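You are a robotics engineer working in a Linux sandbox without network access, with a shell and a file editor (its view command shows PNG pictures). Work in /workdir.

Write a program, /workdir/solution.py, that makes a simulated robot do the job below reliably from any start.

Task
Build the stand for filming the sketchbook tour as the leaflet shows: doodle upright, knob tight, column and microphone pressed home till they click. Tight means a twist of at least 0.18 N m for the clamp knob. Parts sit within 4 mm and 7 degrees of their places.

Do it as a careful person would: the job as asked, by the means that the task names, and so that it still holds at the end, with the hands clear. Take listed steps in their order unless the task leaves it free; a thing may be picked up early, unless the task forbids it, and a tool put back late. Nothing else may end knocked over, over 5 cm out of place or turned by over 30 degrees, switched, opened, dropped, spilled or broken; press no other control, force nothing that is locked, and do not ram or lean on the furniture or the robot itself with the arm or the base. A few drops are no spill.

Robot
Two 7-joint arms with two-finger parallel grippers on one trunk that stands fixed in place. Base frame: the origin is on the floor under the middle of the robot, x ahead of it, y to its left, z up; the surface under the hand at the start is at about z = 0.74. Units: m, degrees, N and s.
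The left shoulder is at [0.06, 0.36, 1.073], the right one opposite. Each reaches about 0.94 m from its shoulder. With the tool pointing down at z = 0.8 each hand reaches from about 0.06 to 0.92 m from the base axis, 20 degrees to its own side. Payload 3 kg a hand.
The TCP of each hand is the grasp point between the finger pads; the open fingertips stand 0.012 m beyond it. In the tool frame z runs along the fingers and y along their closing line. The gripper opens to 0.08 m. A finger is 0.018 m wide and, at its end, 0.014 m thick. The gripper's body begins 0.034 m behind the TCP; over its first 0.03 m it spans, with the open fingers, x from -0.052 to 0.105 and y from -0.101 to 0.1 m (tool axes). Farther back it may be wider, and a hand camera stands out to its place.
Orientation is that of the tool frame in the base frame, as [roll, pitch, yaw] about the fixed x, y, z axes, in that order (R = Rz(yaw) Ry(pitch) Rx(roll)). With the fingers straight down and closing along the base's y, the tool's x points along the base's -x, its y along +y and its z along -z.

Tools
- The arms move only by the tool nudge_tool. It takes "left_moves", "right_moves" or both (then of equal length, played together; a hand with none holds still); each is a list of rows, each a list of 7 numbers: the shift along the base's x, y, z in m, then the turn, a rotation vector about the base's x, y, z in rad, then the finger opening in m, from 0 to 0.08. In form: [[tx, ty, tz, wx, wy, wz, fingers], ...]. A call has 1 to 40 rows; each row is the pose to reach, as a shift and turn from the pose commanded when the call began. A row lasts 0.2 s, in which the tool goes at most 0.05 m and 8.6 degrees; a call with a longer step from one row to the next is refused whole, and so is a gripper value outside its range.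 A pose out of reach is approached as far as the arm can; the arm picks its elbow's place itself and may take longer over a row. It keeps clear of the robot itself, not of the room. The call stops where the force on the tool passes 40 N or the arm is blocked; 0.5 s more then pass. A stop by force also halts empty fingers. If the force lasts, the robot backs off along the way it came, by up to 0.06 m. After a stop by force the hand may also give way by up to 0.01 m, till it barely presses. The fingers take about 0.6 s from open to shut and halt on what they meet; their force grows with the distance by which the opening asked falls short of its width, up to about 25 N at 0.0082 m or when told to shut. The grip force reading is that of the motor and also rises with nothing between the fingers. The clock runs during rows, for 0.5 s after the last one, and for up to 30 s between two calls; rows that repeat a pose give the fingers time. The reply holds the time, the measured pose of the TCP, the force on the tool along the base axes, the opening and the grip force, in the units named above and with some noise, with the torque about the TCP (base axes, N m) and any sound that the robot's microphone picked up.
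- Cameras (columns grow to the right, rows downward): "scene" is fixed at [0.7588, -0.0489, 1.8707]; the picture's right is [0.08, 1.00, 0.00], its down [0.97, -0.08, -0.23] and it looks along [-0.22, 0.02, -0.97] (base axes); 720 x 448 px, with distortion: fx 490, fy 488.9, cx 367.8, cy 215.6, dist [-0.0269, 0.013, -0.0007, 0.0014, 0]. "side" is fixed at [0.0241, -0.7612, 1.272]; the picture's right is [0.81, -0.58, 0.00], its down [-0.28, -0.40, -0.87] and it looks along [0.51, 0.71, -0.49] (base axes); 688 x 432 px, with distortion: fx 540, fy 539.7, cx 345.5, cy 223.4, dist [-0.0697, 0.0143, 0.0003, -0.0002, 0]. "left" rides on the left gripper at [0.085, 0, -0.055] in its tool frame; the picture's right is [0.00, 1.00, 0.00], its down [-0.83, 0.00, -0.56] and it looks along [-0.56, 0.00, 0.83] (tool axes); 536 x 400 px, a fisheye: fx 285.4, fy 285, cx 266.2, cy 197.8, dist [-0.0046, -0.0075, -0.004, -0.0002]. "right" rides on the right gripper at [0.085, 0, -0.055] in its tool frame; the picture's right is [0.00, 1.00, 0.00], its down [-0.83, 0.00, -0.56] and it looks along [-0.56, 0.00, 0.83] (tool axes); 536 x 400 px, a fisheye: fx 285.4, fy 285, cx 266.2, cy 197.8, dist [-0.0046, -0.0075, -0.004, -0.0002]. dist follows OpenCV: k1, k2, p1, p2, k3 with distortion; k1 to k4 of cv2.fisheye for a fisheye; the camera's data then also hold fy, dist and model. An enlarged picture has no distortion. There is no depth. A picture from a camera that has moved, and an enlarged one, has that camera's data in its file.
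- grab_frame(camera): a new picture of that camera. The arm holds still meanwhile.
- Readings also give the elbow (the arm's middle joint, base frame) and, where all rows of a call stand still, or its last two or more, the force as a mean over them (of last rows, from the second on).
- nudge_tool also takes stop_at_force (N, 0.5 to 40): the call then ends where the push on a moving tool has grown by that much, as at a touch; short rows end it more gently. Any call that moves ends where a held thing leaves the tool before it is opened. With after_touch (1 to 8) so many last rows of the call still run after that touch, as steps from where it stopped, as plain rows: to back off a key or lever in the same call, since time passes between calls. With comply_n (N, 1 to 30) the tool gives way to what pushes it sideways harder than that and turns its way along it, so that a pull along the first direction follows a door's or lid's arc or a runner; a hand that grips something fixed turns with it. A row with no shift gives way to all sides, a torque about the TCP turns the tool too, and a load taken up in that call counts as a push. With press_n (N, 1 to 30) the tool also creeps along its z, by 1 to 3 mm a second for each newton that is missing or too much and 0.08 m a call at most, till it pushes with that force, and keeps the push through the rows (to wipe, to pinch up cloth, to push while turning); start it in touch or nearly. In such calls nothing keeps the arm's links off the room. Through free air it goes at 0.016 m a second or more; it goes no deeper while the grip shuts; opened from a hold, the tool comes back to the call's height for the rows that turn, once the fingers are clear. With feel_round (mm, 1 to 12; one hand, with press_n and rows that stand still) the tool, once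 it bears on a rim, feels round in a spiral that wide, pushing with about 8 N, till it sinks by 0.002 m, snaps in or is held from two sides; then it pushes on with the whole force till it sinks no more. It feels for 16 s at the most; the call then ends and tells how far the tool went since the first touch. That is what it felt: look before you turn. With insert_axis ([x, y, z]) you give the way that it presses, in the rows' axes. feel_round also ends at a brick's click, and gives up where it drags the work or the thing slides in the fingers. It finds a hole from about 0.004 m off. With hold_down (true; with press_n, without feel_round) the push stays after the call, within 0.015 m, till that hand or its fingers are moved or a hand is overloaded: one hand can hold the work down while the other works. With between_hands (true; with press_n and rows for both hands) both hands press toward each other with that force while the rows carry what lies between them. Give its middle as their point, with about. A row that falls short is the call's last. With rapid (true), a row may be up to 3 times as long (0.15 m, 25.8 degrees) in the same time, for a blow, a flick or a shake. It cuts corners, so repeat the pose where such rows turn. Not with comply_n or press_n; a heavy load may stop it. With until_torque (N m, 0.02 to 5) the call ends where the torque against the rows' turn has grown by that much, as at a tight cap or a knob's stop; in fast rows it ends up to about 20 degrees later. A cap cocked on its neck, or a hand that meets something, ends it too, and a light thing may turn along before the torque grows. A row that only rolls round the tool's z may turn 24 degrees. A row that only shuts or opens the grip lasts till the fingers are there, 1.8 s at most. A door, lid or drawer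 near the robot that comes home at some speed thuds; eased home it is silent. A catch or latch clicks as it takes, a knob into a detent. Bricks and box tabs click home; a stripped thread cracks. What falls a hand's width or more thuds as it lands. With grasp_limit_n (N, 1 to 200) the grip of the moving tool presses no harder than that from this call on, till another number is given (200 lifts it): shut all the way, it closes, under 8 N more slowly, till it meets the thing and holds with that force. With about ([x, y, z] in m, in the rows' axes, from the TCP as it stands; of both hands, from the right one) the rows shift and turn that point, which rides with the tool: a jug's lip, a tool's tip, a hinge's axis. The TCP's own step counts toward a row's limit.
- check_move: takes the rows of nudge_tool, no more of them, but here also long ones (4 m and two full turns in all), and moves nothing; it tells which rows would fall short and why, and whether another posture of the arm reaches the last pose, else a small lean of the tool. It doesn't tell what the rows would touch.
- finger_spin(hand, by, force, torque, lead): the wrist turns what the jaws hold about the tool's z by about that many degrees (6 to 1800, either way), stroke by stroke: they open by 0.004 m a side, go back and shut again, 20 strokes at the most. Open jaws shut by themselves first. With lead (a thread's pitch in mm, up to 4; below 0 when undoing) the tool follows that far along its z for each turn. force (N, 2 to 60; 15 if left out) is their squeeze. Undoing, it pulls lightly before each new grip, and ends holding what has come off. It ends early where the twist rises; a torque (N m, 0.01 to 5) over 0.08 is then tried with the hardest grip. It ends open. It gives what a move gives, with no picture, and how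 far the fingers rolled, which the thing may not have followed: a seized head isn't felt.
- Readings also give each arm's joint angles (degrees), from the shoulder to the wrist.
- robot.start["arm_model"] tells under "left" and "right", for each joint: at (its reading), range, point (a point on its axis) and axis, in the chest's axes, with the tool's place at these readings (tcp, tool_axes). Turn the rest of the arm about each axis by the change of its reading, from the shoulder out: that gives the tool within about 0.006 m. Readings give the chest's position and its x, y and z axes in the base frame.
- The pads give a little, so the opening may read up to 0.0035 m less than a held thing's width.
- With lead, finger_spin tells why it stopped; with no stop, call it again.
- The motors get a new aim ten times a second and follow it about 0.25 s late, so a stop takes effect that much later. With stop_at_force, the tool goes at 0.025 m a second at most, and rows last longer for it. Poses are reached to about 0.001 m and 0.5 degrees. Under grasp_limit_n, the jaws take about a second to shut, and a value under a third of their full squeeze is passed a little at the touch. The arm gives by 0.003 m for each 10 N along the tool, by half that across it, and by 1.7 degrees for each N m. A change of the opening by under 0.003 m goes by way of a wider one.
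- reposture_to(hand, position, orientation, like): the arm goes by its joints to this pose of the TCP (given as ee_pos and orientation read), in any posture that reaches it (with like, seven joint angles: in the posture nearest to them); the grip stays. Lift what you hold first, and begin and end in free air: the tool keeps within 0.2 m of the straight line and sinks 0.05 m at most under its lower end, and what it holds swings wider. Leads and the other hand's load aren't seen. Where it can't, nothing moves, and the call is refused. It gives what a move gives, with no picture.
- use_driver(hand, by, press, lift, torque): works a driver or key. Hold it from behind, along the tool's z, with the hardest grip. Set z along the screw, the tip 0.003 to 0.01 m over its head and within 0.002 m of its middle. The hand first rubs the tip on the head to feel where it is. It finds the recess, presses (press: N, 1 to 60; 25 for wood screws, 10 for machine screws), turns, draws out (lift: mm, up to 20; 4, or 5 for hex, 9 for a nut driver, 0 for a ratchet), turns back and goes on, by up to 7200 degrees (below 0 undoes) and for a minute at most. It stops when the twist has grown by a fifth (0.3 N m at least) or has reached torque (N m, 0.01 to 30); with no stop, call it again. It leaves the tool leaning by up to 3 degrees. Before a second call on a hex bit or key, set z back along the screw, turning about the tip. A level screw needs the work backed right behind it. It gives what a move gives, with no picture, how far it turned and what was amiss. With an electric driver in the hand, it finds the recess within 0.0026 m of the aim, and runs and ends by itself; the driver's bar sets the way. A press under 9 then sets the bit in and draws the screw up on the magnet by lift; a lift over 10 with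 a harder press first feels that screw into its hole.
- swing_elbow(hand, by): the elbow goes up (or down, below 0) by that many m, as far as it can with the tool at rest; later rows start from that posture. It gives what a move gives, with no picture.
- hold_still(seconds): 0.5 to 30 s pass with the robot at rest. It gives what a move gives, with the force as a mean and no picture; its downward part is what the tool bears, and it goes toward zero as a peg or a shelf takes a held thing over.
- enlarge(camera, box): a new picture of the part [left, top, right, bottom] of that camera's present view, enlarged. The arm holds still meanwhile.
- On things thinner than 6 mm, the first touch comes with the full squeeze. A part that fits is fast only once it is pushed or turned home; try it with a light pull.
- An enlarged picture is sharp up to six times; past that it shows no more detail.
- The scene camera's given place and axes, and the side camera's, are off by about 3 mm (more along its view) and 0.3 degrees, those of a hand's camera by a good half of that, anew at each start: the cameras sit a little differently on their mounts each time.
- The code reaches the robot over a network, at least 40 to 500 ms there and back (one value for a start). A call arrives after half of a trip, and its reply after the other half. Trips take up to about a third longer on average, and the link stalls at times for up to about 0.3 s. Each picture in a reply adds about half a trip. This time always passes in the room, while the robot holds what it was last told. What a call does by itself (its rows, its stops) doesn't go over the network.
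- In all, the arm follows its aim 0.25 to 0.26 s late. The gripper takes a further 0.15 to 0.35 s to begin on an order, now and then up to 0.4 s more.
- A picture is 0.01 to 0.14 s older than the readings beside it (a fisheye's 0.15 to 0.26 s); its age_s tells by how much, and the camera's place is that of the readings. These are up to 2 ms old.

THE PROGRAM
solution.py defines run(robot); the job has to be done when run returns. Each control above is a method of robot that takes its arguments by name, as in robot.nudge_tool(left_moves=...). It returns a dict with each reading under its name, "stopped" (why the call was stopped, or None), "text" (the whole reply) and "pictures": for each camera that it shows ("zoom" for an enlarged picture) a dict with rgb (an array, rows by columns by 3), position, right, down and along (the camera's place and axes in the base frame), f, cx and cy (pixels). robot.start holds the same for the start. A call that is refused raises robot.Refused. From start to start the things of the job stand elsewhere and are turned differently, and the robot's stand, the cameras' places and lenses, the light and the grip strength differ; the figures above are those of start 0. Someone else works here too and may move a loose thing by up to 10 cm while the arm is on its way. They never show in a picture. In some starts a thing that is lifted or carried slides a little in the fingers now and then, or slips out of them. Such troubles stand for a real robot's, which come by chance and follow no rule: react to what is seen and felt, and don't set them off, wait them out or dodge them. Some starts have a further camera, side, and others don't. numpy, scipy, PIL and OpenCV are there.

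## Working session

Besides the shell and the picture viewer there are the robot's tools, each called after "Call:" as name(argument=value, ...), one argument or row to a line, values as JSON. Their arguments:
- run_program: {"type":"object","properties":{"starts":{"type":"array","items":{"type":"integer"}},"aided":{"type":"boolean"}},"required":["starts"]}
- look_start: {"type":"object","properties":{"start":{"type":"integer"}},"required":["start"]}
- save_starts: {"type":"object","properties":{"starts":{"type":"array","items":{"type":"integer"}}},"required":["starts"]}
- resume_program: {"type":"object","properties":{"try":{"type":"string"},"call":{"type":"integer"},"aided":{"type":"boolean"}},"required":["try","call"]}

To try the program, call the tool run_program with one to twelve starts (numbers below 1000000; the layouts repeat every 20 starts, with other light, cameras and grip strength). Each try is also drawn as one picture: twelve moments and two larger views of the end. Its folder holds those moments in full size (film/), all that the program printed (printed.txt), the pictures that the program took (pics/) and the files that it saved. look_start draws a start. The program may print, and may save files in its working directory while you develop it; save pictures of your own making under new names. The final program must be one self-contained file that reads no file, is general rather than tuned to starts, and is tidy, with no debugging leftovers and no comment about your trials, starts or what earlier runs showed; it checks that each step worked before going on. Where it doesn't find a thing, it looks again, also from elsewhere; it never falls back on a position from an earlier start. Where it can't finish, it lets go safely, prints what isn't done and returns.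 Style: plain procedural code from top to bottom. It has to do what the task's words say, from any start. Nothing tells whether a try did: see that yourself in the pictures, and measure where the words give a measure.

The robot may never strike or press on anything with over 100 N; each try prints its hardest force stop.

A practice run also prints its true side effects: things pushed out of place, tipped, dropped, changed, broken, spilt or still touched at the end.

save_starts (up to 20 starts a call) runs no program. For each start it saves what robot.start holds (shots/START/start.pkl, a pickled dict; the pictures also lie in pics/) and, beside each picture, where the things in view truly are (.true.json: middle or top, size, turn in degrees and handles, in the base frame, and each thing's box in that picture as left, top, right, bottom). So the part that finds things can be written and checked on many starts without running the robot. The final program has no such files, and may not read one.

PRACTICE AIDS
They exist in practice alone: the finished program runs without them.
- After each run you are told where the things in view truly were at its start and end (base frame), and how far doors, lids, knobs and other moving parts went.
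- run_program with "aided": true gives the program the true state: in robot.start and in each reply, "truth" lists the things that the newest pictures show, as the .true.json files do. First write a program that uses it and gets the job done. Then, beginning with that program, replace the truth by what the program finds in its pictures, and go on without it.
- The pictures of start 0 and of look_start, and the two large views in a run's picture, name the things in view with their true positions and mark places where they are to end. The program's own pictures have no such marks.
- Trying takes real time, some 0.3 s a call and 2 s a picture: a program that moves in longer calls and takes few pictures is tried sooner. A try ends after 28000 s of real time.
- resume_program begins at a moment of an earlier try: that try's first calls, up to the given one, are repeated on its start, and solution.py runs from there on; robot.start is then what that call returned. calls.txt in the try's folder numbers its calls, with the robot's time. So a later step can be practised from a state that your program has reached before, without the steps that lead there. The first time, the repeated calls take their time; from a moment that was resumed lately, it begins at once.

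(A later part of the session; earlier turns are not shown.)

View /tmp/b.png

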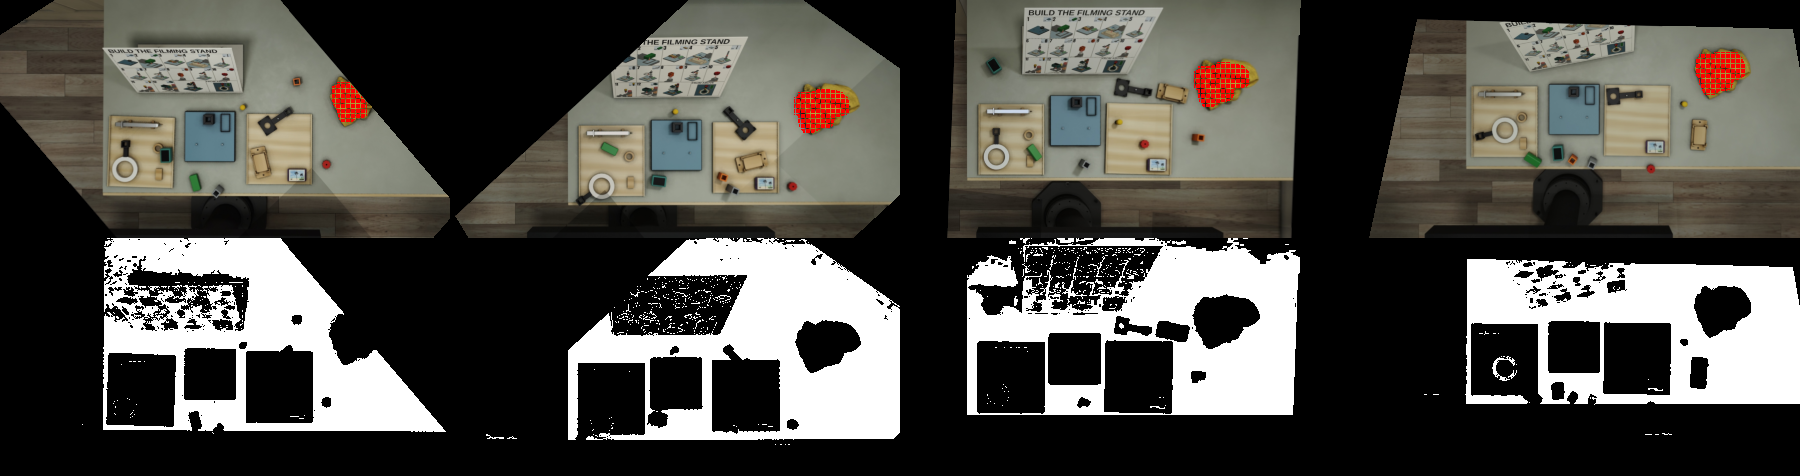

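```bash
cd /workdir; ls; wc -l dev/p*.py dev/dbg.py; cat mk.sh; cat dev/p1_geom.py dev/p1b_parts.py
```

```text
__pycache__
dev
ed.py
lg.sh
mk.sh
mont.py
pics
runs
shots
solution.py
start0
truth.py
   176 dev/p1_geom.py
   108 dev/p1b_parts.py
   380 dev/p2_see.py
   310 dev/p3_robot.py
   376 dev/p4_find.py
   280 dev/p5_plan.py
   421 dev/p6_job.py
   109 dev/dbg.py
  2160 total
#!/bin/bash
# mk.sh [final]  builds solution.py
cd /workdir/dev
cat p1_geom.py p1b_parts.py p2_see.py p3_robot.py p4_find.py p5_plan.py p6_job.py > ../solution.py
[ "$1" = final ] || cat dbg.py >> ../solution.py
[ -n "$2" ] && echo "RESUME='$2'" >> ../solution.py
python3 -m py_compile ../solution.py && wc -l ../solution.py
from itertools import islice, product
from types import SimpleNamespace

import cv2
import numpy as np
from scipy.spatial import cKDTree
from scipy.spatial.transform import Rotation

MM = 0.001
UP = np.array([0.0, 0.0, 1.0])


# ---------------------------------------------------------------- poses

def pose(place=(0, 0, 0), turn=(0, 0, 0)):
    """4x4 pose from a place (m) and a rotation vector (degrees)."""
    T = np.eye(4)
    T[:3, :3] = Rotation.from_rotvec(np.radians(turn)).as_matrix()
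    T[:3, 3] = place
    return T


def inverse(T):
    out = np.eye(4)
    out[:3, :3] = T[:3, :3].T
    out[:3, 3] = -T[:3, :3].T @ T[:3, 3]
    return out


def carry(T, points):
    return np.asarray(points) @ T[:3, :3].T + T[:3, 3]


def shifted(T, by):
    out = T.copy()
    out[..., :3, 3] += by
    return out


def levelled(T):
    return pose(T[:3, 3], (0, 0, np.degrees(np.arctan2(T[1, 0], T[0, 0]))))


def turn_between(A, B):
    """Rotation vector (rad, base axes) that takes the orientation of A to that of B."""
    return Rotation.from_matrix(B[:3, :3] @ A[:3, :3].T).as_rotvec()


def degrees_between(A, B):
    return np.degrees(np.linalg.norm(turn_between(A, B)))


def distance(A, B):
    return np.linalg.norm(A[:3, 3] - B[:3, 3])


def nudged(T, step, about):
    """T after a small shift and turn (six numbers) about a point."""
    out = np.eye(4)
    out[:3, :3] = Rotation.from_rotvec(step[3:]).as_matrix()
    out[:3, 3] = about + step[:3] - out[:3, :3] @ about
    return out @ T


def unit(v):
    return v / np.maximum(np.linalg.norm(v, axis=-1, keepdims=True), 1e-12)


# ---------------------------------------------------------------- shapes (sizes in mm)

def solid(colour, levels, x=0.0, y=0.0):
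    """A skin over a run of rounded rectangles (half x, half y, corner radius, z), from below, outside first.

    The colour is one name, or one for each band between two levels."""
    widest = max(level[2] for level in levels)
    steps = 0 if widest == 0 else 2 if widest < 2.2 else 4 if widest < 20 else 10
    rings = []
    for a, b, r, z in levels:
        ring = []
        for corner, (sx, sy) in enumerate([(1, 1), (-1, 1), (-1, -1), (1, -1)]):
            for angle in np.radians(90 * corner + np.linspace(0, 90, steps + 1)):
                ring.append([x + sx * (a - r) + r * np.cos(angle), y + sy * (b - r) + r * np.sin(angle), z])
        rings.append(ring)
    return colour, np.array(rings) * MM


def block(colour, a, b, low, high, x=0.0, y=0.0, r=0.0):
    return solid(colour, [(0, 0, 0, low), (a, b, r, low), (a, b, r, high), (0, 0, 0, high)], x, y)


def turned(colour, profile, x=0.0, y=0.0):
    return solid(colour, [(r, r, r, z) for r, z in profile], x, y)


def square(colour, profile, x=0.0, y=0.0):
    return solid(colour, [(a, a, 0, z) for a, z in profile], x, y)


def tapered(colour, levels):
    """A block whose sides may slope, from levels (x, x, y, y, z) listed from below."""
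    rings = []
    for xa, xb, ya, yb, z in levels:
        (x0, x1), (y0, y1) = sorted((xa, xb)), sorted((ya, yb))
        rings.append([[x1, y1, z], [x0, y1, z], [x0, y0, z], [x1, y0, z]])
    rings = np.array(rings) * MM
    ends = np.repeat(rings.mean(1, keepdims=True), 4, 1)
    return colour, np.concatenate([ends[:1], rings, ends[-1:]])


def fluted(colour, profile):
    """A round thing with nine lobes."""
    angles = np.radians(np.arange(0, 360, 40)[:, None] + [-13.3, -8.3, 8.3, 13.3]).ravel()
    outline = np.column_stack([np.cos(angles), np.sin(angles), 0 * angles]) * np.tile([0.917, 1, 1, 0.917], 9)[:, None]
    return colour, np.array([r * outline + z * UP for r, z in profile]) * MM


def pillow(colour, a, b, low, high, r):
    """A block with all its edges rounded."""
    arc = [(r * (1 - np.sin(t)), r * (1 - np.cos(t))) for t in np.radians([0, 22.5, 45, 67.5, 90])]
    lower = [(a - d, b - d, r - d, low + h) for d, h in arc]
    upper = [(a - d, b - d, r - d, high - h) for d, h in arc[::-1]]
    return solid(colour, [(0, 0, 0, low)] + lower + upper + [(0, 0, 0, high)])


def build_model(solids, spacing=1.5):
    """Faces, sample points on edges and sample points on faces of a list of solids."""
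    faces, normals, colours = [], [], []
    points, tangents, sides, skin, skin_face = [], [], [], [], []
    for colour, rings in solids:
        fresh = np.linalg.norm(rings - np.roll(rings, 1, 1), axis=2).max(0) > 1e-7
        rings = rings[:, fresh]
        count, around = rings.shape[:2]
        index = -np.ones((count, around), int)
        for i in range(count - 1):
            for j in range(around):
                k = (j + 1) % around
                quad = np.array([rings[i, j], rings[i, k], rings[i + 1, k], rings[i + 1, j]])
                normal = np.cross(quad[2] - quad[0], quad[3] - quad[1])
                if np.linalg.norm(normal) < 1e-12:
                    continue
                index[i, j] = len(faces)
                amount = int(np.linalg.norm(normal) / 2 / (2 * spacing * MM) ** 2 + len(faces) * 0.618 % 1)
                u, v = ((np.arange(amount)[:, None] + len(faces)) * [0.7549, 0.5698] % 1).T
                w0, w1 = np.linalg.norm(quad[1] - quad[0]), np.linalg.norm(quad[2] - quad[3])
                if abs(w1 - w0) > 1e-6:
                    v = (np.sqrt(w0 ** 2 + v * (w1 ** 2 - w0 ** 2)) - w0) / (w1 - w0)
                skin.extend(np.stack([(1 - u) * (1 - v), u * (1 - v), u * v, (1 - u) * v], 1) @ quad)
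                skin_face += [len(faces)] * amount
                faces.append(quad)
                normals.append(unit(normal))
                colours.append(colour if isinstance(colour, str) else colour[i])
        if np.allclose(rings[0], rings[-1]):
            index[-1] = index[-2]
        for i in range(count - 1):
            for j in range(around):
                across = (rings[i, j], rings[i, (j + 1) % around], index[i, j], index[i - 1, j])
                along = (rings[i, j], rings[i + 1, j], index[i, j], index[i, j - 1])
                for start, end, one, other in (across, along):
                    length = np.linalg.norm(end - start)
                    if one < 0 or other < 0 or length < 1e-5 or normals[one] @ normals[other] > 0.9999:
                        continue
                    amount = max(1, round(length / (spacing * MM)))
                    for t in (np.arange(amount) + 0.5) / amount:
                        points.append(start + t * (end - start))
                        tangents.append((end - start) / amount)
                        sides.append((one, other))
    model = dict(faces=faces, normals=normals, colours=colours, points=points, tangents=tangents,
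                 sides=sides, skin=skin, skin_face=skin_face)
    model = {key: np.array(value) for key, value in model.items()}
    model['crease'] = np.einsum('ij,ij->i', *model['normals'][model['sides'].T]) < 0.85
    corners = model['faces'].reshape(-1, 3)
    model['middle'] = (corners.min(0) + corners.max(0)) / 2
    model['half'] = corners.max(0) - model['middle']
    model['shell'] = np.concatenate([model['skin'], model['points'][::2]])
    model['radius'] = np.linalg.norm(corners - model['middle'], axis=1).max()
    return model


def sleeve(colour, height):
    return square([colour, colour, colour, 'hole'], [(8.7, 0), (13, 0), (13, height), (8.7, height), (8.7, 0)])


def pin(low, high, x, y):
    return turned('steel', [(2.9, low), (2.9, high - 1.5), (1.9, high), (0, high)], x, y)


def brackets(colour, a, b, thick, long, low, high, x=0.0):
    """Four corner angles."""
    out = []
    for sx, sy in [(1, 1), (1, -1), (-1, 1), (-1, -1)]:
        out.append(block(colour, thick / 2, long / 2, low, high, x + sx * (a - thick / 2), sy * (b - long / 2)))
        out.append(block(colour, (long - thick) / 2, thick / 2, low, high,
                         x + sx * (a - (long + thick) / 2), sy * (b - thick / 2)))
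    return out


def leaning_sheet(colour, half_width, foot, top, height):
    _, rings = block(colour, 1.5, half_width, 0, height)
    rings[..., 0] += foot * MM + rings[..., 2] * (top - foot) / height
    return colour, rings


def gripper_model(opening):
    """The fingers and the palm as they hide things from the hand's camera, in the tool frame."""
    half = opening / MM / 2
    levels = [(11.5, 10, 27, -38), (11.5, 10, 27, -23), (9.5, 7, 15.5, -5.1), (9.5, 0, 15.5, -5), (9.5, 0, 15.5, 11.5)]
    fingers = [tapered('black', [(-x, x, side * (half + inner), side * (half + outer), z)
                                 for x, inner, outer, z in levels]) for side in (1, -1)]
    return build_model(fingers + [block('grey', 21, 100, -90, -36)], 20)


# Every part has its origin on its underside, and the axes that it has in the finished stand:
# z up, x from the book toward the column.
BOARD = [block('board', 140, 130, 0, 6), block('board', 140, 2, 6, 10, y=128), block('board', 140, 2, 6, 10, y=-128)]
SOLIDS = {
    'base': [block('black', 100, 100, 0, 13.7, r=2), block('blue', 98, 98, 13.7, 14.3),
             square('black', [(0, 14.3), (19, 14.3), (19, 43.6), (10.3, 43.6), (8.8, 41.2), (8.8, 14.4)], 70.7),
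             solid('black', [(35.1, 18.2, 0, 14.3), (35.1, 18.2, 0, 21.6), (34.6, 17.5, 0, 21.6), (32.5, 15.3, 0, 18.5),
                             (32.5, 15.3, 0, 14.3)], 55.2, -62.1),
             pin(14.3, 22, -30, 51.4), pin(14.3, 22, -30, -51.4)],
    'battery': [pillow('green', 32, 15, 0, 20, 2.7)],
    'rest': [block('wood', 29.1, 59.3, 0, 9, r=4), block('wood', 22.2, 34.9, 9, 17.2),
             *[turned('hole', [(3.7, 9), (3.7, 9.1), (0, 9.1)], 0, y) for y in (51.5, -51.5)],
             *brackets('wood', 29.2, 41.9, 3.8, 12, 9, 20.2)],
    'book': [block('purple', 24.5, 37, 0, 2.2, r=3), block('page', 22.5, 31.1, 2.2, 6.5)],
    'column': [square('steel', [(0, 0), (6.5, 0), (8, 2.6), (8, 26.3), (12.8, 26.3), (12.8, 30.2), (7.6, 30.2),
                                (7.6, 161.3), (5.6, 167.6), (0, 167.6)]),
               turned('steel', [(2.9, 167.6), (2.9, 177), (1.4, 179.3), (0, 179.3)])],
    'long spacer': [sleeve('grey', 60)],
    'ring light': [sleeve('black', 22), block('black', 19, 7.8, 0, 11.3, -32),
                   turned('white', [(34, 2.9), (50.1, 2.9), (50.1, 11.3), (34, 11.3), (34, 2.9)], -99.8)],
    'short spacer': [sleeve('orange', 35)],
    'arm': [sleeve('black', 22), block('black', 31, 10.8, 0, 10, -44), pin(10, 16.8, -48, 0),
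            solid('black', [(12.4, 12.4, 12.4, 0), (25, 33.1, 2, 0), (25, 33.1, 2, 4.4), (12.4, 12.4, 12.4, 4.4),
                            (12.4, 12.4, 12.4, 0)], -100.3),
            *brackets('black', 24.6, 32.6, 2.4, 12.3, 4.4, 10, -100.3)],
    'knob': [turned('red', [(3.3, 6), (3.3, 0), (12, 0), (12, 6)]), fluted('red', [(3.4, 6), (16, 6), (16, 18), (3.4, 18), (3.4, 6)])],
    'microphone': [turned('black', [(0, 0), (8, 0), (8, 20)]),
                   turned('yellow', [(0, 20), (8.6, 20), (10.6, 23), (10.6, 34), (9.7, 37.3), (7.8, 39.6), (4.6, 41.3),
                                     (0, 42)])],
    'camera': [turned('black', [(0, 0), (11.4, 0), (11.4, 10.4)]), pillow('teal', 20.1, 28, 10.4, 36.5, 4.3),
               block('black', 15.1, 22, 36.5, 36.7)],
    'left board': BOARD + [block('board', 16, 5, 6, 15, 110, 45), block('board', 16, 5, 6, 15, 110, -45),
                           block('board', 22, 12, 6, 14, -85, -75),
                           turned('board', [(19, 6), (19, 18), (12, 18), (12, 6)], 19, -70)],
    'right board': BOARD + [block('board', 15, 22, 6, 14, -100.5, -72)],
    'leaflet': [leaning_sheet('paper', 210, -95, 44, 265)],
}

# Ranges of log(red / green), log(blue / green) and log brightness, where the table top has TABLE_COLOUR.
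TABLE_COLOUR = np.array([135.0, 138.0, 125.0])
COLOURS = {
    'black': [(-0.10, 0.10), (-0.15, 0.05), (2.6, 4.2)],
    'blue': [(-0.36, -0.16), (0.02, 0.15), (4.1, 5.2)],
    'board': [(0.04, 0.16), (-0.34, -0.16), (4.5, 5.4)],
    'green': [(-1.20, -0.42), (-0.95, -0.38), (3.3, 4.9)],
    'grey': [(-0.06, 0.05), (-0.11, 0.03), (3.4, 4.85)],
    'hole': [(-0.20, 0.80), (-0.70, 0.05), (2.6, 4.3)],
    'orange': [(0.42, 1.00), (-0.95, -0.33), (3.2, 5.1)],
    'page': [(-0.28, 0.08), (-0.18, 0.14), (4.5, 5.6)],
    'paper': [(-0.04, 0.04), (-0.09, 0.00), (4.9, 5.6)],
    'purple': [(0.08, 0.35), (0.08, 0.50), (3.0, 4.5)],
    'red': [(0.70, 1.60), (-0.22, 0.03), (3.3, 5.0)],
    'steel': [(-0.04, 0.15), (-0.33, 0.03), (4.2, 5.7)],
    'teal': [(-0.90, -0.28), (-0.22, -0.02), (3.4, 4.9)],
    'white': [(-0.03, 0.03), (-0.09, 0.01), (4.9, 5.7)],
    'wood': [(0.11, 0.28), (-0.50, -0.26), (3.9, 5.2)],
    'yellow': [(0.08, 0.38), (-1.70, -0.80), (3.8, 5.3)],
}
SHADES = {'black': -1, 'blue': 1, 'white': 1, 'page': 1}
MODELS = {name: build_model(solids, 3.0 if 'board' in name else 5.0 if name == 'leaflet' else 1.5)
          for name, solids in SOLIDS.items()}
SKETCHES = {name: build_model(solids, 1.8 + 60 * MODELS[name]['radius']) for name, solids in SOLIDS.items()}

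# Turn about z (degrees) after which a thing looks the same; 0 for round ones.
PERIOD = {'base': 360, 'battery': 180, 'rest': 180, 'book': 180, 'column': 90, 'long spacer': 90, 'ring light': 360,
          'short spacer': 90, 'arm': 360, 'knob': 40, 'microphone': 0, 'camera': 180, 'left board': 360,
          'right board': 360, 'leaflet': 360}

# The turns (degrees) in which a part can rest other than upright.
TUMBLES = {'battery': [(90, 0, 0)], 'rest': [(180, 0, 0)], 'book': [(180, 0, 0)], 'column': [(90, 0, 0)],
           'long spacer': [(90, 0, 0)], 'ring light': [(179.9, 0, 6.5)], 'short spacer': [(90, 0, 0)],
           'arm': [(179.8, 0, 8.6)], 'knob': [(90, 0, 0), (180, 0, 0)], 'microphone': [(84, 0, 0)],
           'camera': [(32, 0, 0), (0, 51, 0), (90, 0, 0), (0, 90, 0), (180, 0, 0)]}
```

```bash
cd /workdir; cat dev/p2_see.py
```

```text
# ---------------------------------------------------------------- seeing a known shape

def make_view(picture, camera, gain=(1.0, 1.0, 1.0)):
    """An enlarged picture with its camera's pose, in colours freed of the camera's cast."""
    T = np.eye(4)
    axes = np.array([picture['right'], picture['down'], picture['along']]).T
    T[:3, :3] = Rotation.from_matrix(axes).as_matrix()
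    T[:3, 3] = picture['position']
    rgb = picture['rgb'].astype(np.float32) * np.float32(gain)
    return dict(T=T, f=picture['f'], centre=np.array([picture['cx'], picture['cy']]), rgb=rgb,
                leeway=1.0 if camera == 'scene' else 2.5, blockers=[], slopes={})


def project(view, points):
    local = (np.asarray(points) - view['T'][:3, 3]) @ view['T'][:3, :3]
    return view['centre'] + view['f'] * local[..., :2] / np.maximum(local[..., 2:], 1e-3)


def sample(image, pixels):
    grid = np.ascontiguousarray(pixels.reshape(len(pixels), -1, 2), np.float32)
    out = cv2.remap(image, grid, None, cv2.INTER_LINEAR, borderMode=cv2.BORDER_REPLICATE)
    return out.reshape(pixels.shape[:-1] + image.shape[2:])


def in_picture(view, pixels, margin=3):
    height, width = view['rgb'].shape[:2]
    return ((pixels > margin) & (pixels < np.array([width, height]) - 1 - margin)).all(-1)


def hidden(model, eye, points):
    """Which points lie behind a face of the model, seen from the eye; all in the model's frame."""
    faces = model['faces'] - eye
    reach = np.einsum('ij,ij->i', faces[:, 0], model['normals'])
    faces, normals, reach = faces[reach < 0], model['normals'][reach < 0], reach[reach < 0]
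    rays = points - eye
    covered = rays @ normals.T < reach - 0.05 * MM
    for k in range(4):
        covered &= rays @ np.cross(faces[:, k], faces[:, (k + 1) % 4]).T <= 1e-14
    return covered.any(1)


def unblocked(view, model, T, points):
    """Which points (in the model's frame) the view shows."""
    eye = view['T'][:3, 3]
    world = carry(T, points)
    seen = in_picture(view, project(view, world)) & ~hidden(model, carry(inverse(T), eye), points)
    sight = unit(carry(T, model['middle']) - eye)
    cone = model['radius'] / np.linalg.norm(carry(T, model['middle']) - eye)
    for other, place in view['blockers']:
        way = carry(place, other['middle']) - eye
        in_line = np.linalg.norm(np.cross(way, sight)) < other['radius'] + 1.3 * cone * np.linalg.norm(way)
        if other is not model and in_line and seen.any():
            back = inverse(place)
            seen[seen] = ~hidden(other, carry(back, eye), carry(back, world[seen]))
    return seen


def visible_edges(view, model, T):
    """Indices of the edge points that the view shows, and whether each lies on an outline."""
    eye = carry(inverse(T), view['T'][:3, 3])
    facing = np.einsum('ijk,ik->ij', model['normals'][model['sides']], unit(eye - model['points']))
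    outline = (facing.max(1) > 0) & (facing.min(1) <= 0)
    index = np.flatnonzero(outline | (model['crease'] & (facing.min(1) > 0.08)))
    index = index[unblocked(view, model, T, model['points'][index])]
    return index, outline[index]


def edge_pixels(view, model, T, index):
    """Pixel, unit normal and share of the picture (pixels of length) of edge points."""
    pixels = project(view, carry(T, model['points'][index]))
    run = project(view, carry(T, model['points'][index] + model['tangents'][index])) - pixels
    return pixels, unit(run[:, ::-1] * [1, -1]), np.linalg.norm(run, axis=1)


def polarity(view, model, T, index, pixels, normals):
    """+1 where an outline has to grow brighter along its normal, -1 where darker, 0 where either may be."""
    faces = model['sides'][index]
    outward = model['normals'][faces].sum(1)
    outward = project(view, carry(T, model['points'][index] + MM * outward)) - pixels
    shade = np.select([model['colours'][faces[:, 0]] == colour for colour in SHADES], list(SHADES.values()))
    return -shade * np.sign(np.einsum('ij,ij->i', outward, normals))


def slopes(view, blur):
    """Gradients of the picture, on a scale on which dark and bright things show edges alike."""
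    if blur not in view['slopes']:
        level = cv2.GaussianBlur(np.log(view['rgb'] + 30), (0, 0), blur)
        view['slopes'][blur] = [cv2.Sobel(level, -1, *way, scale=blur * 2.5 / 8) for way in ((1, 0), (0, 1))]
    return view['slopes'][blur]


def nearest_edges(view, pixels, normals, reach, signs):
    """Offset (pixels) and strength of the best edge of the picture along each normal."""
    blur = 1.1 if reach < 8 else 1.8
    steps = np.arange(-np.ceil(reach) - 1, np.ceil(reach) + 2)
    line = pixels[:, None] + steps[:, None] * normals[:, None]
    gx, gy = (sample(image, line) for image in slopes(view, blur))
    nx, ny = normals[:, None, :1], normals[:, None, 1:]
    across = gx * nx + gy * ny
    profile = np.linalg.norm(across, axis=2) * (across.sum(2) * signs[:, None] >= 0)
    askew = np.linalg.norm(gx * ny - gy * nx, axis=2)
    before, here, after = profile[:, :-2], profile[:, 1:-1], profile[:, 2:]
    strength = np.maximum(here - 1.5 * askew[:, 1:-1], 0) * (here >= before) * (here > after)
    best = np.argmax(np.sqrt(strength) * np.exp(-(steps[1:-1] / reach) ** 2), axis=1)
    before, here, after, strength = (a[np.arange(len(best)), best] for a in (before, here, after, strength))
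    fine = 0.5 * (after - before) / np.maximum(2 * here - before - after, 1e-6)
    return steps[best + 1] + np.clip(fine, -0.5, 0.5), strength


def edge_equations(view, model, T, reach, about):
    """Linear equations (rows, offsets in m, weights) for the small move of T that puts its edges on the picture's."""
    index, outline = visible_edges(view, model, T)
    if len(index) < 4:
        return np.zeros((0, 6)), np.zeros(0), np.zeros(0), index
    world = carry(T, model['points'][index])
    axes, eye = view['T'][:3, :3], view['T'][:3, 3]
    pixels, normals, share = edge_pixels(view, model, T, index)
    scale = view['f'] / ((world - eye) @ axes[:, 2])
    signs = outline * polarity(view, model, T, index, pixels, normals)
    offset, strength = nearest_edges(view, pixels, normals, max(2.5, reach * np.median(scale)), signs)
    lean = np.einsum('ij,ij->i', normals, pixels - view['centre']) / view['f']
    push = np.column_stack([normals, -lean]) @ axes.T
    weight = strength ** 2 / (strength ** 2 + 0.12 ** 2) * np.minimum(share / scale / (1.5 * MM), 2)
    return np.column_stack([push, np.cross(world - about, push)]), offset / scale, weight, index


def stitch(tiles):
    """One picture from enlarged pictures of a fixed camera."""
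    f = min(tile['f'] for tile in tiles)
    spans = np.array([[(np.array(corner) - [tile['cx'], tile['cy']]) * f / tile['f']
                       for corner in ([0, 0], tile['rgb'].shape[1::-1])] for tile in tiles])
    centre = -spans[:, 0].min(0)
    size = tuple(int(n) for n in spans[:, 1].max(0) + centre)
    rgb = np.zeros((size[1], size[0], 3), np.uint8)
    for tile, span in zip(tiles, spans):
        warp = np.column_stack([np.eye(2) * f / tile['f'], span[0] + centre])
        covered = cv2.warpAffine(np.full(tile['rgb'].shape[:2], 255, np.uint8), warp, size) == 255
        rgb[covered] = cv2.warpAffine(tile['rgb'], warp, size)[covered]
    return dict(tiles[0], rgb=rgb, f=f, cx=centre[0], cy=centre[1])


def floor_plan(view, low, high, z, cell):
    """The picture as it falls on a level plane (rows along x, columns along y), and where it has data."""
    xs, ys = (np.arange(low[k], high[k], cell) for k in (0, 1))
    grid = np.stack([*np.meshgrid(xs, ys, indexing='ij'), np.full((len(xs), len(ys)), z)], -1)
    pixels = project(view, grid)
    spread = np.median(np.linalg.norm(np.diff(pixels[::8, ::8], axis=0), axis=2)) / 8
    rgb = cv2.GaussianBlur(view['rgb'], (0, 0), 0.4 * spread) if spread > 1.5 else view['rgb']
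    return sample(rgb, pixels), in_picture(view, pixels), grid


def tones(rgb):
    level = np.log(rgb + 15)
    return np.stack([level[..., 0] - level[..., 1], level[..., 2] - level[..., 1], level.mean(-1)], -1)


def likeness(tone, colour, leeway=1.0):
    """How well tones fit a named colour, from 0 to 1."""
    low, high = np.array(COLOURS[colour], np.float32).T
    softness = np.float32([0.03, 0.03, 0.15]) + np.float32([0.1, 0.1, 0]) * np.minimum(abs(low), abs(high))
    beyond = np.maximum(np.maximum(low - tone, tone - high), 0) / (leeway * softness)
    return np.exp(-0.5 * (beyond ** 2).sum(-1))


def table_gain(view, table_z):
    """Factors for red, green and blue that give the bare table top its usual colour."""
    rgb, shown, _ = floor_plan(view, (0.42, -0.75), (1.0, 0.35), table_z, 6 * MM)
    tone = tones(rgb[shown])
    centre = np.array([0, -0.08, np.median(tone[:, 2])])
    for width in (0.12, 0.08, 0.05, 0.04, 0.04):
        weight = np.exp(-0.5 * (((tone - centre) / [width, 1.3 * width, 0.35]) ** 2).sum(1)) + 1e-12
        centre = weight @ tone / weight.sum()
    return TABLE_COLOUR / (weight @ rgb[shown] / weight.sum())


def visible_skin(view, model, T):
    """Points on the faces that the view shows (base frame), their colours and their shares of the picture."""
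    eye = carry(inverse(T), view['T'][:3, 3])
    facing = np.einsum('ij,ij->i', model['normals'][model['skin_face']], unit(eye - model['skin']))
    index = np.flatnonzero(facing > 0.15)
    index = index[::1 + len(index) // 600]
    index = index[unblocked(view, model, T, model['skin'][index])]
    return carry(T, model['skin'][index]), model['colours'][model['skin_face'][index]], facing[index]


def agreement(views, model, T, slack=0.6 * MM):
    """How well the views bear out this pose, from 0 to 1: by its colours, and by its edges in all directions."""
    edge_sum = edge_total = colour_sum = colour_total = 0.0
    for view in views:
        index, outline = visible_edges(view, model, T)
        points, colours, shares = visible_skin(view, model, T)
        if len(index) < 8 or len(points) < 4:
            continue
        pixels, normals, share = edge_pixels(view, model, T, index)
        scale = view['f'] / ((carry(T, model['middle']) - view['T'][:3, 3]) @ view['T'][:3, 2])
        tolerance = max(1.2, slack * scale)
        signs = outline * polarity(view, model, T, index, pixels, normals)
        offset, strength = nearest_edges(view, pixels, normals, 2 * tolerance, signs)
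        weight = share / scale * np.where(outline, 1, 0.5)
        support = strength ** 2 / (strength ** 2 + 0.07 ** 2) * np.exp(-0.5 * (offset / tolerance) ** 2)
        found, wanted = (np.linalg.det((normals.T * w) @ normals) for w in (weight * support, weight))
        edge_sum += weight.sum() * np.sqrt(max(found, 0) / (wanted + 1e-3 * weight.sum() ** 2))
        edge_total += weight.sum()
        tone = tones(sample(view['rgb'], project(view, points)))
        for colour in set(colours):
            mine = colours == colour
            weight = shares[mine] / np.sqrt(shares[mine].sum())
            colour_sum += weight @ likeness(tone[mine], colour, view['leeway'])
            colour_total += weight.sum()
    return edge_sum / edge_total * colour_sum / colour_total if edge_total else 0.0


def fit(views, model, start, spread, reaches=(5, 4, 3, 2, 1.5, 1, 0.7, 0.5), axes=np.eye(3)):
    """The pose near start whose edges fit the views.

    spread is how far it may be from start (three mm, three degrees) along and about the axes."""
    about = carry(start, model['middle'])
    frame = np.kron(np.eye(2), axes)
    stiffness = frame @ np.diag((MM / (np.array(spread) * ([MM] * 3 + [np.pi / 180] * 3))) ** 2) @ frame.T
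    T = start
    for reach in reaches:
        middle = carry(T, model['middle'])
        matrix = stiffness.copy()
        target = stiffness @ np.concatenate([about - middle, turn_between(T, start)])
        for view in views:
            rows, offsets, weight, _ = edge_equations(view, model, T, reach * MM, middle)
            weight = weight / (1 + (offsets / (0.4 * reach * MM)) ** 2)
            matrix += rows.T @ (rows * weight[:, None])
            target += rows.T @ (weight * offsets)
        T = nudged(T, np.linalg.solve(matrix, target), middle)
    return T


def fit_with_camera(views, model, start, spread, reaches=(12, 12, 9, 9, 6, 6, 4, 4, 4, 3, 3, 2, 2, 1.5, 1, 1, 0.7)):
    """The pose of a thing together with the error in the mount of the camera that took the views."""
    spread = np.concatenate([spread, (0.6, 0.6, 1.0, 0.06, 0.06, 0.04)]) * np.tile([MM] * 3 + [np.pi / 180] * 3, 2)
    stiffness = np.diag((MM / spread) ** 2)
    T, mount = start, np.eye(4)
    for reach in reaches:
        about = T[:3, 3]
        matrix = stiffness.copy()
        target = stiffness @ np.concatenate([start[:3, 3] - about, turn_between(T, start),
                                             -mount[:3, 3], turn_between(mount, np.eye(4))])
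        for view in views:
            camera = view['T'] @ mount
            rows, offsets, weight, index = edge_equations(dict(view, T=camera), model, T, reach * MM, about)
            weight = weight / (1 + (offsets / (0.4 * reach * MM)) ** 2)
            arms = carry(T, model['points'][index[:len(rows)]]) - camera[:3, 3]
            rows = np.column_stack([rows, -rows[:, :3] @ camera[:3, :3], np.cross(rows[:, :3], arms) @ camera[:3, :3]])
            matrix += rows.T @ (rows * weight[:, None])
            target += rows.T @ (weight * offsets)
        step = np.linalg.solve(matrix, target)
        T, mount = nudged(T, step[:6], about), mount @ pose(step[6:9], np.degrees(step[9:]))
    return T, mount


def resting(name, turn, place=(0, 0, 0)):
    """Pose of a thing that is turned so and lies on a level surface with its middle over a place."""
    T = pose(turn=turn)
    model = MODELS[name]
    middle = carry(T, model['middle'])
    return shifted(T, np.array(place) - [middle[0], middle[1], carry(T, model['faces'])[..., 2].min()])


def search(view, name, lies, low, high, z, keep=4):
    """The likeliest poses of a thing in a part of the table, found by trying every place and turn.

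    lies are the ways in which it may lie, as (turn, yaws)."""
    model = SKETCHES[name]
    cell = max(2 * MM, model['radius'] / 40)
    eye = view['T'][:3, 3]
    height = max(carry(resting(name, turn), model['middle'])[2] for turn, _ in lies)
    level = z + min(height, 20 * MM)
    rim = int((1.2 * model['radius'] + 30 * MM) / cell)
    rgb, shown, grid = floor_plan(view, np.array(low) - rim * cell, np.array(high) + rim * cell, level, cell / 2)
    gx, gy = slopes(dict(rgb=rgb, slopes={}), 1.0)[::-1]
    layers = {}
    for k in range(8):
        c, s = np.cos(k * np.pi / 8), np.sin(k * np.pi / 8)
        strength = np.maximum(np.linalg.norm(c * gx + s * gy, axis=2) - np.linalg.norm(s * gx - c * gy, axis=2), 0)
        response = cv2.dilate(np.float32(shown * strength ** 2 / (strength ** 2 + 0.1 ** 2)), np.ones((3, 3)))
        layers[k] = np.ascontiguousarray(cv2.GaussianBlur(response, (0, 0), 1.2)[::2, ::2])
    tone = tones(rgb[::2, ::2])
    for colour in set(model['colours']):
        layers[colour] = np.float32(likeness(tone, colour, view['leeway']) * shown[::2, ::2])
    grid = grid[::2, ::2]
    main = max(set(model['colours']), key=lambda colour: (model['colours'][model['skin_face']] == colour).sum())
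    whole = dict(view, f=1.0, centre=np.array([50.0, 50.0]), rgb=np.empty((100, 100, 0)), blockers=[])
    side = max(8, int((eye[2] - z) * min(0.25 / cell, 1.2 / height)))
    found = []
    for top in range(rim, grid.shape[0] - rim, side):
        for left in range(rim, grid.shape[1] - rim, side):
            rows, columns = min(side, grid.shape[0] - rim - top), min(side, grid.shape[1] - rim - left)
            if layers[main][top - rim // 2:top + rows + rim // 2, left - rim // 2:left + columns + rim // 2].sum() < 8:
                continue
            anchor = grid[top + rows // 2, left + columns // 2]

            def average(points, keys, weights):
                flat = eye + (points - eye) * ((level - eye[2]) / (points[:, 2:] - eye[2]))
                steps = np.clip(np.rint((flat - anchor)[:, :2] / cell), -rim, rim).astype(int) + [top, left]
                total = np.zeros((rows, columns), np.float32)
                for (i, j), key, weight in zip(steps, keys, np.float32(weights / weights.sum())):
                    total += weight * layers[key][i:i + rows, j:j + columns]
                return total

            for turn, yaws in lies:
                lying = resting(name, turn)
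                for yaw in yaws:
                    T = pose((anchor[0], anchor[1], z), (0, 0, yaw)) @ lying
                    index, outline = visible_edges(whole, model, T)
                    points, colours, shares = visible_skin(whole, model, T)
                    if len(index) < 8 or len(points) < 4:
                        continue
                    run = model['tangents'][index] @ T[:3, :3].T
                    edge = carry(T, model['points'][index])
                    run -= (edge - eye) * run[:, 2:] / (edge[:, 2:] - eye[2])
                    angles = np.arctan2(run[:, 0], -run[:, 1])
                    bins = np.rint(angles / (np.pi / 8)).astype(int) % 8
                    lengths = np.linalg.norm(run, axis=1) * np.where(outline, 1, 0.5)
                    lengthwise = np.cos(2 * angles - np.angle(lengths @ np.exp(2j * angles))) > 0
                    shares = shares / np.sqrt([shares[colours == colour].sum() for colour in colours])
                    score = average(points, colours, shares)
                    for some in (lengthwise, ~lengthwise):
                        score *= np.sqrt(average(edge[some], bins[some], lengths[some]))
                    for _ in range(2):
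                        i, j = np.unravel_index(np.argmax(score), score.shape)
                        found.append((score[i, j], shifted(T, grid[top + i, left + j] - anchor)))
                        score[max(0, i - 8):i + 9, max(0, j - 8):j + 9] = 0
    chosen = []
    for score, T in sorted(found, key=lambda entry: -entry[0]):
        if len(chosen) < keep and score > 0.02 and not any(alike(name, T, other, 10 * MM, 25) for other in chosen):
            chosen.append(T)
    return chosen


def twins(name, T):
    """The poses in which a thing looks as it does in T."""
    turns = [pose(turn=(0, 0, yaw)) for yaw in range(0, 360, PERIOD[name] or 15)]
    if name in ('battery', 'long spacer', 'short spacer'):
        over = pose(2 * MODELS[name]['middle'] * UP, (180, 0, 0))
        turns += [over @ turn for turn in turns]
    return [T @ turn for turn in turns]


def nearest_twin(name, T, like):
    return min(twins(name, T), key=lambda twin: -np.trace(twin[:3, :3].T @ like[:3, :3]))


def misfit(name, T, like):
    """Distance (m) and angle (degrees) between two poses of a thing, leaving out turns that change nothing."""
    T, middle = nearest_twin(name, T, like), MODELS[name]['middle']
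    angle = degrees_between(T, like) if PERIOD[name] > 40 else np.degrees(np.arccos(min(1, T[:3, 2] @ like[:3, 2])))
    return np.linalg.norm(carry(T, middle) - carry(like, middle)), angle


def alike(name, T, like, shift, angle):
    apart, turned_by = misfit(name, T, like)
    return apart < shift and turned_by < angle


def ways_to_lie(name, fallen=False):
    """How a thing lies when it is laid out, or else may lie after a fall, as (turn, yaws)."""
    step = np.clip(0.25 / MODELS[name]['radius'], 3, 10)
    if name not in TUMBLES:
        return [((0, 0, 0), np.arange(-24, 25, step))]
    upright = [] if name == 'column' else [((0, 0, 0), np.arange(0, PERIOD[name] or 1, step))]
    return upright + [(turn, np.arange(0, 360, step)) for turn in TUMBLES[name] if fallen or not upright]


def sightings(view, name, lies, low, high, z, keep=4):
    """Fitted (score, pose) of a thing in one view, the best first."""
    model = MODELS[name]
    found = []
    for T in search(view, name, lies, low, high, z, keep):
        wide = max(1, model['radius'] / 0.1)
        T = fit([view], model, T, (20, 20, 1.5, 1, 1, 20), np.array([4, 3, 3, 2, 2]) * wide)
        found.append((agreement([view], model, T, wide * MM), T))
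    return sorted(found, key=lambda entry: -entry[0])
```

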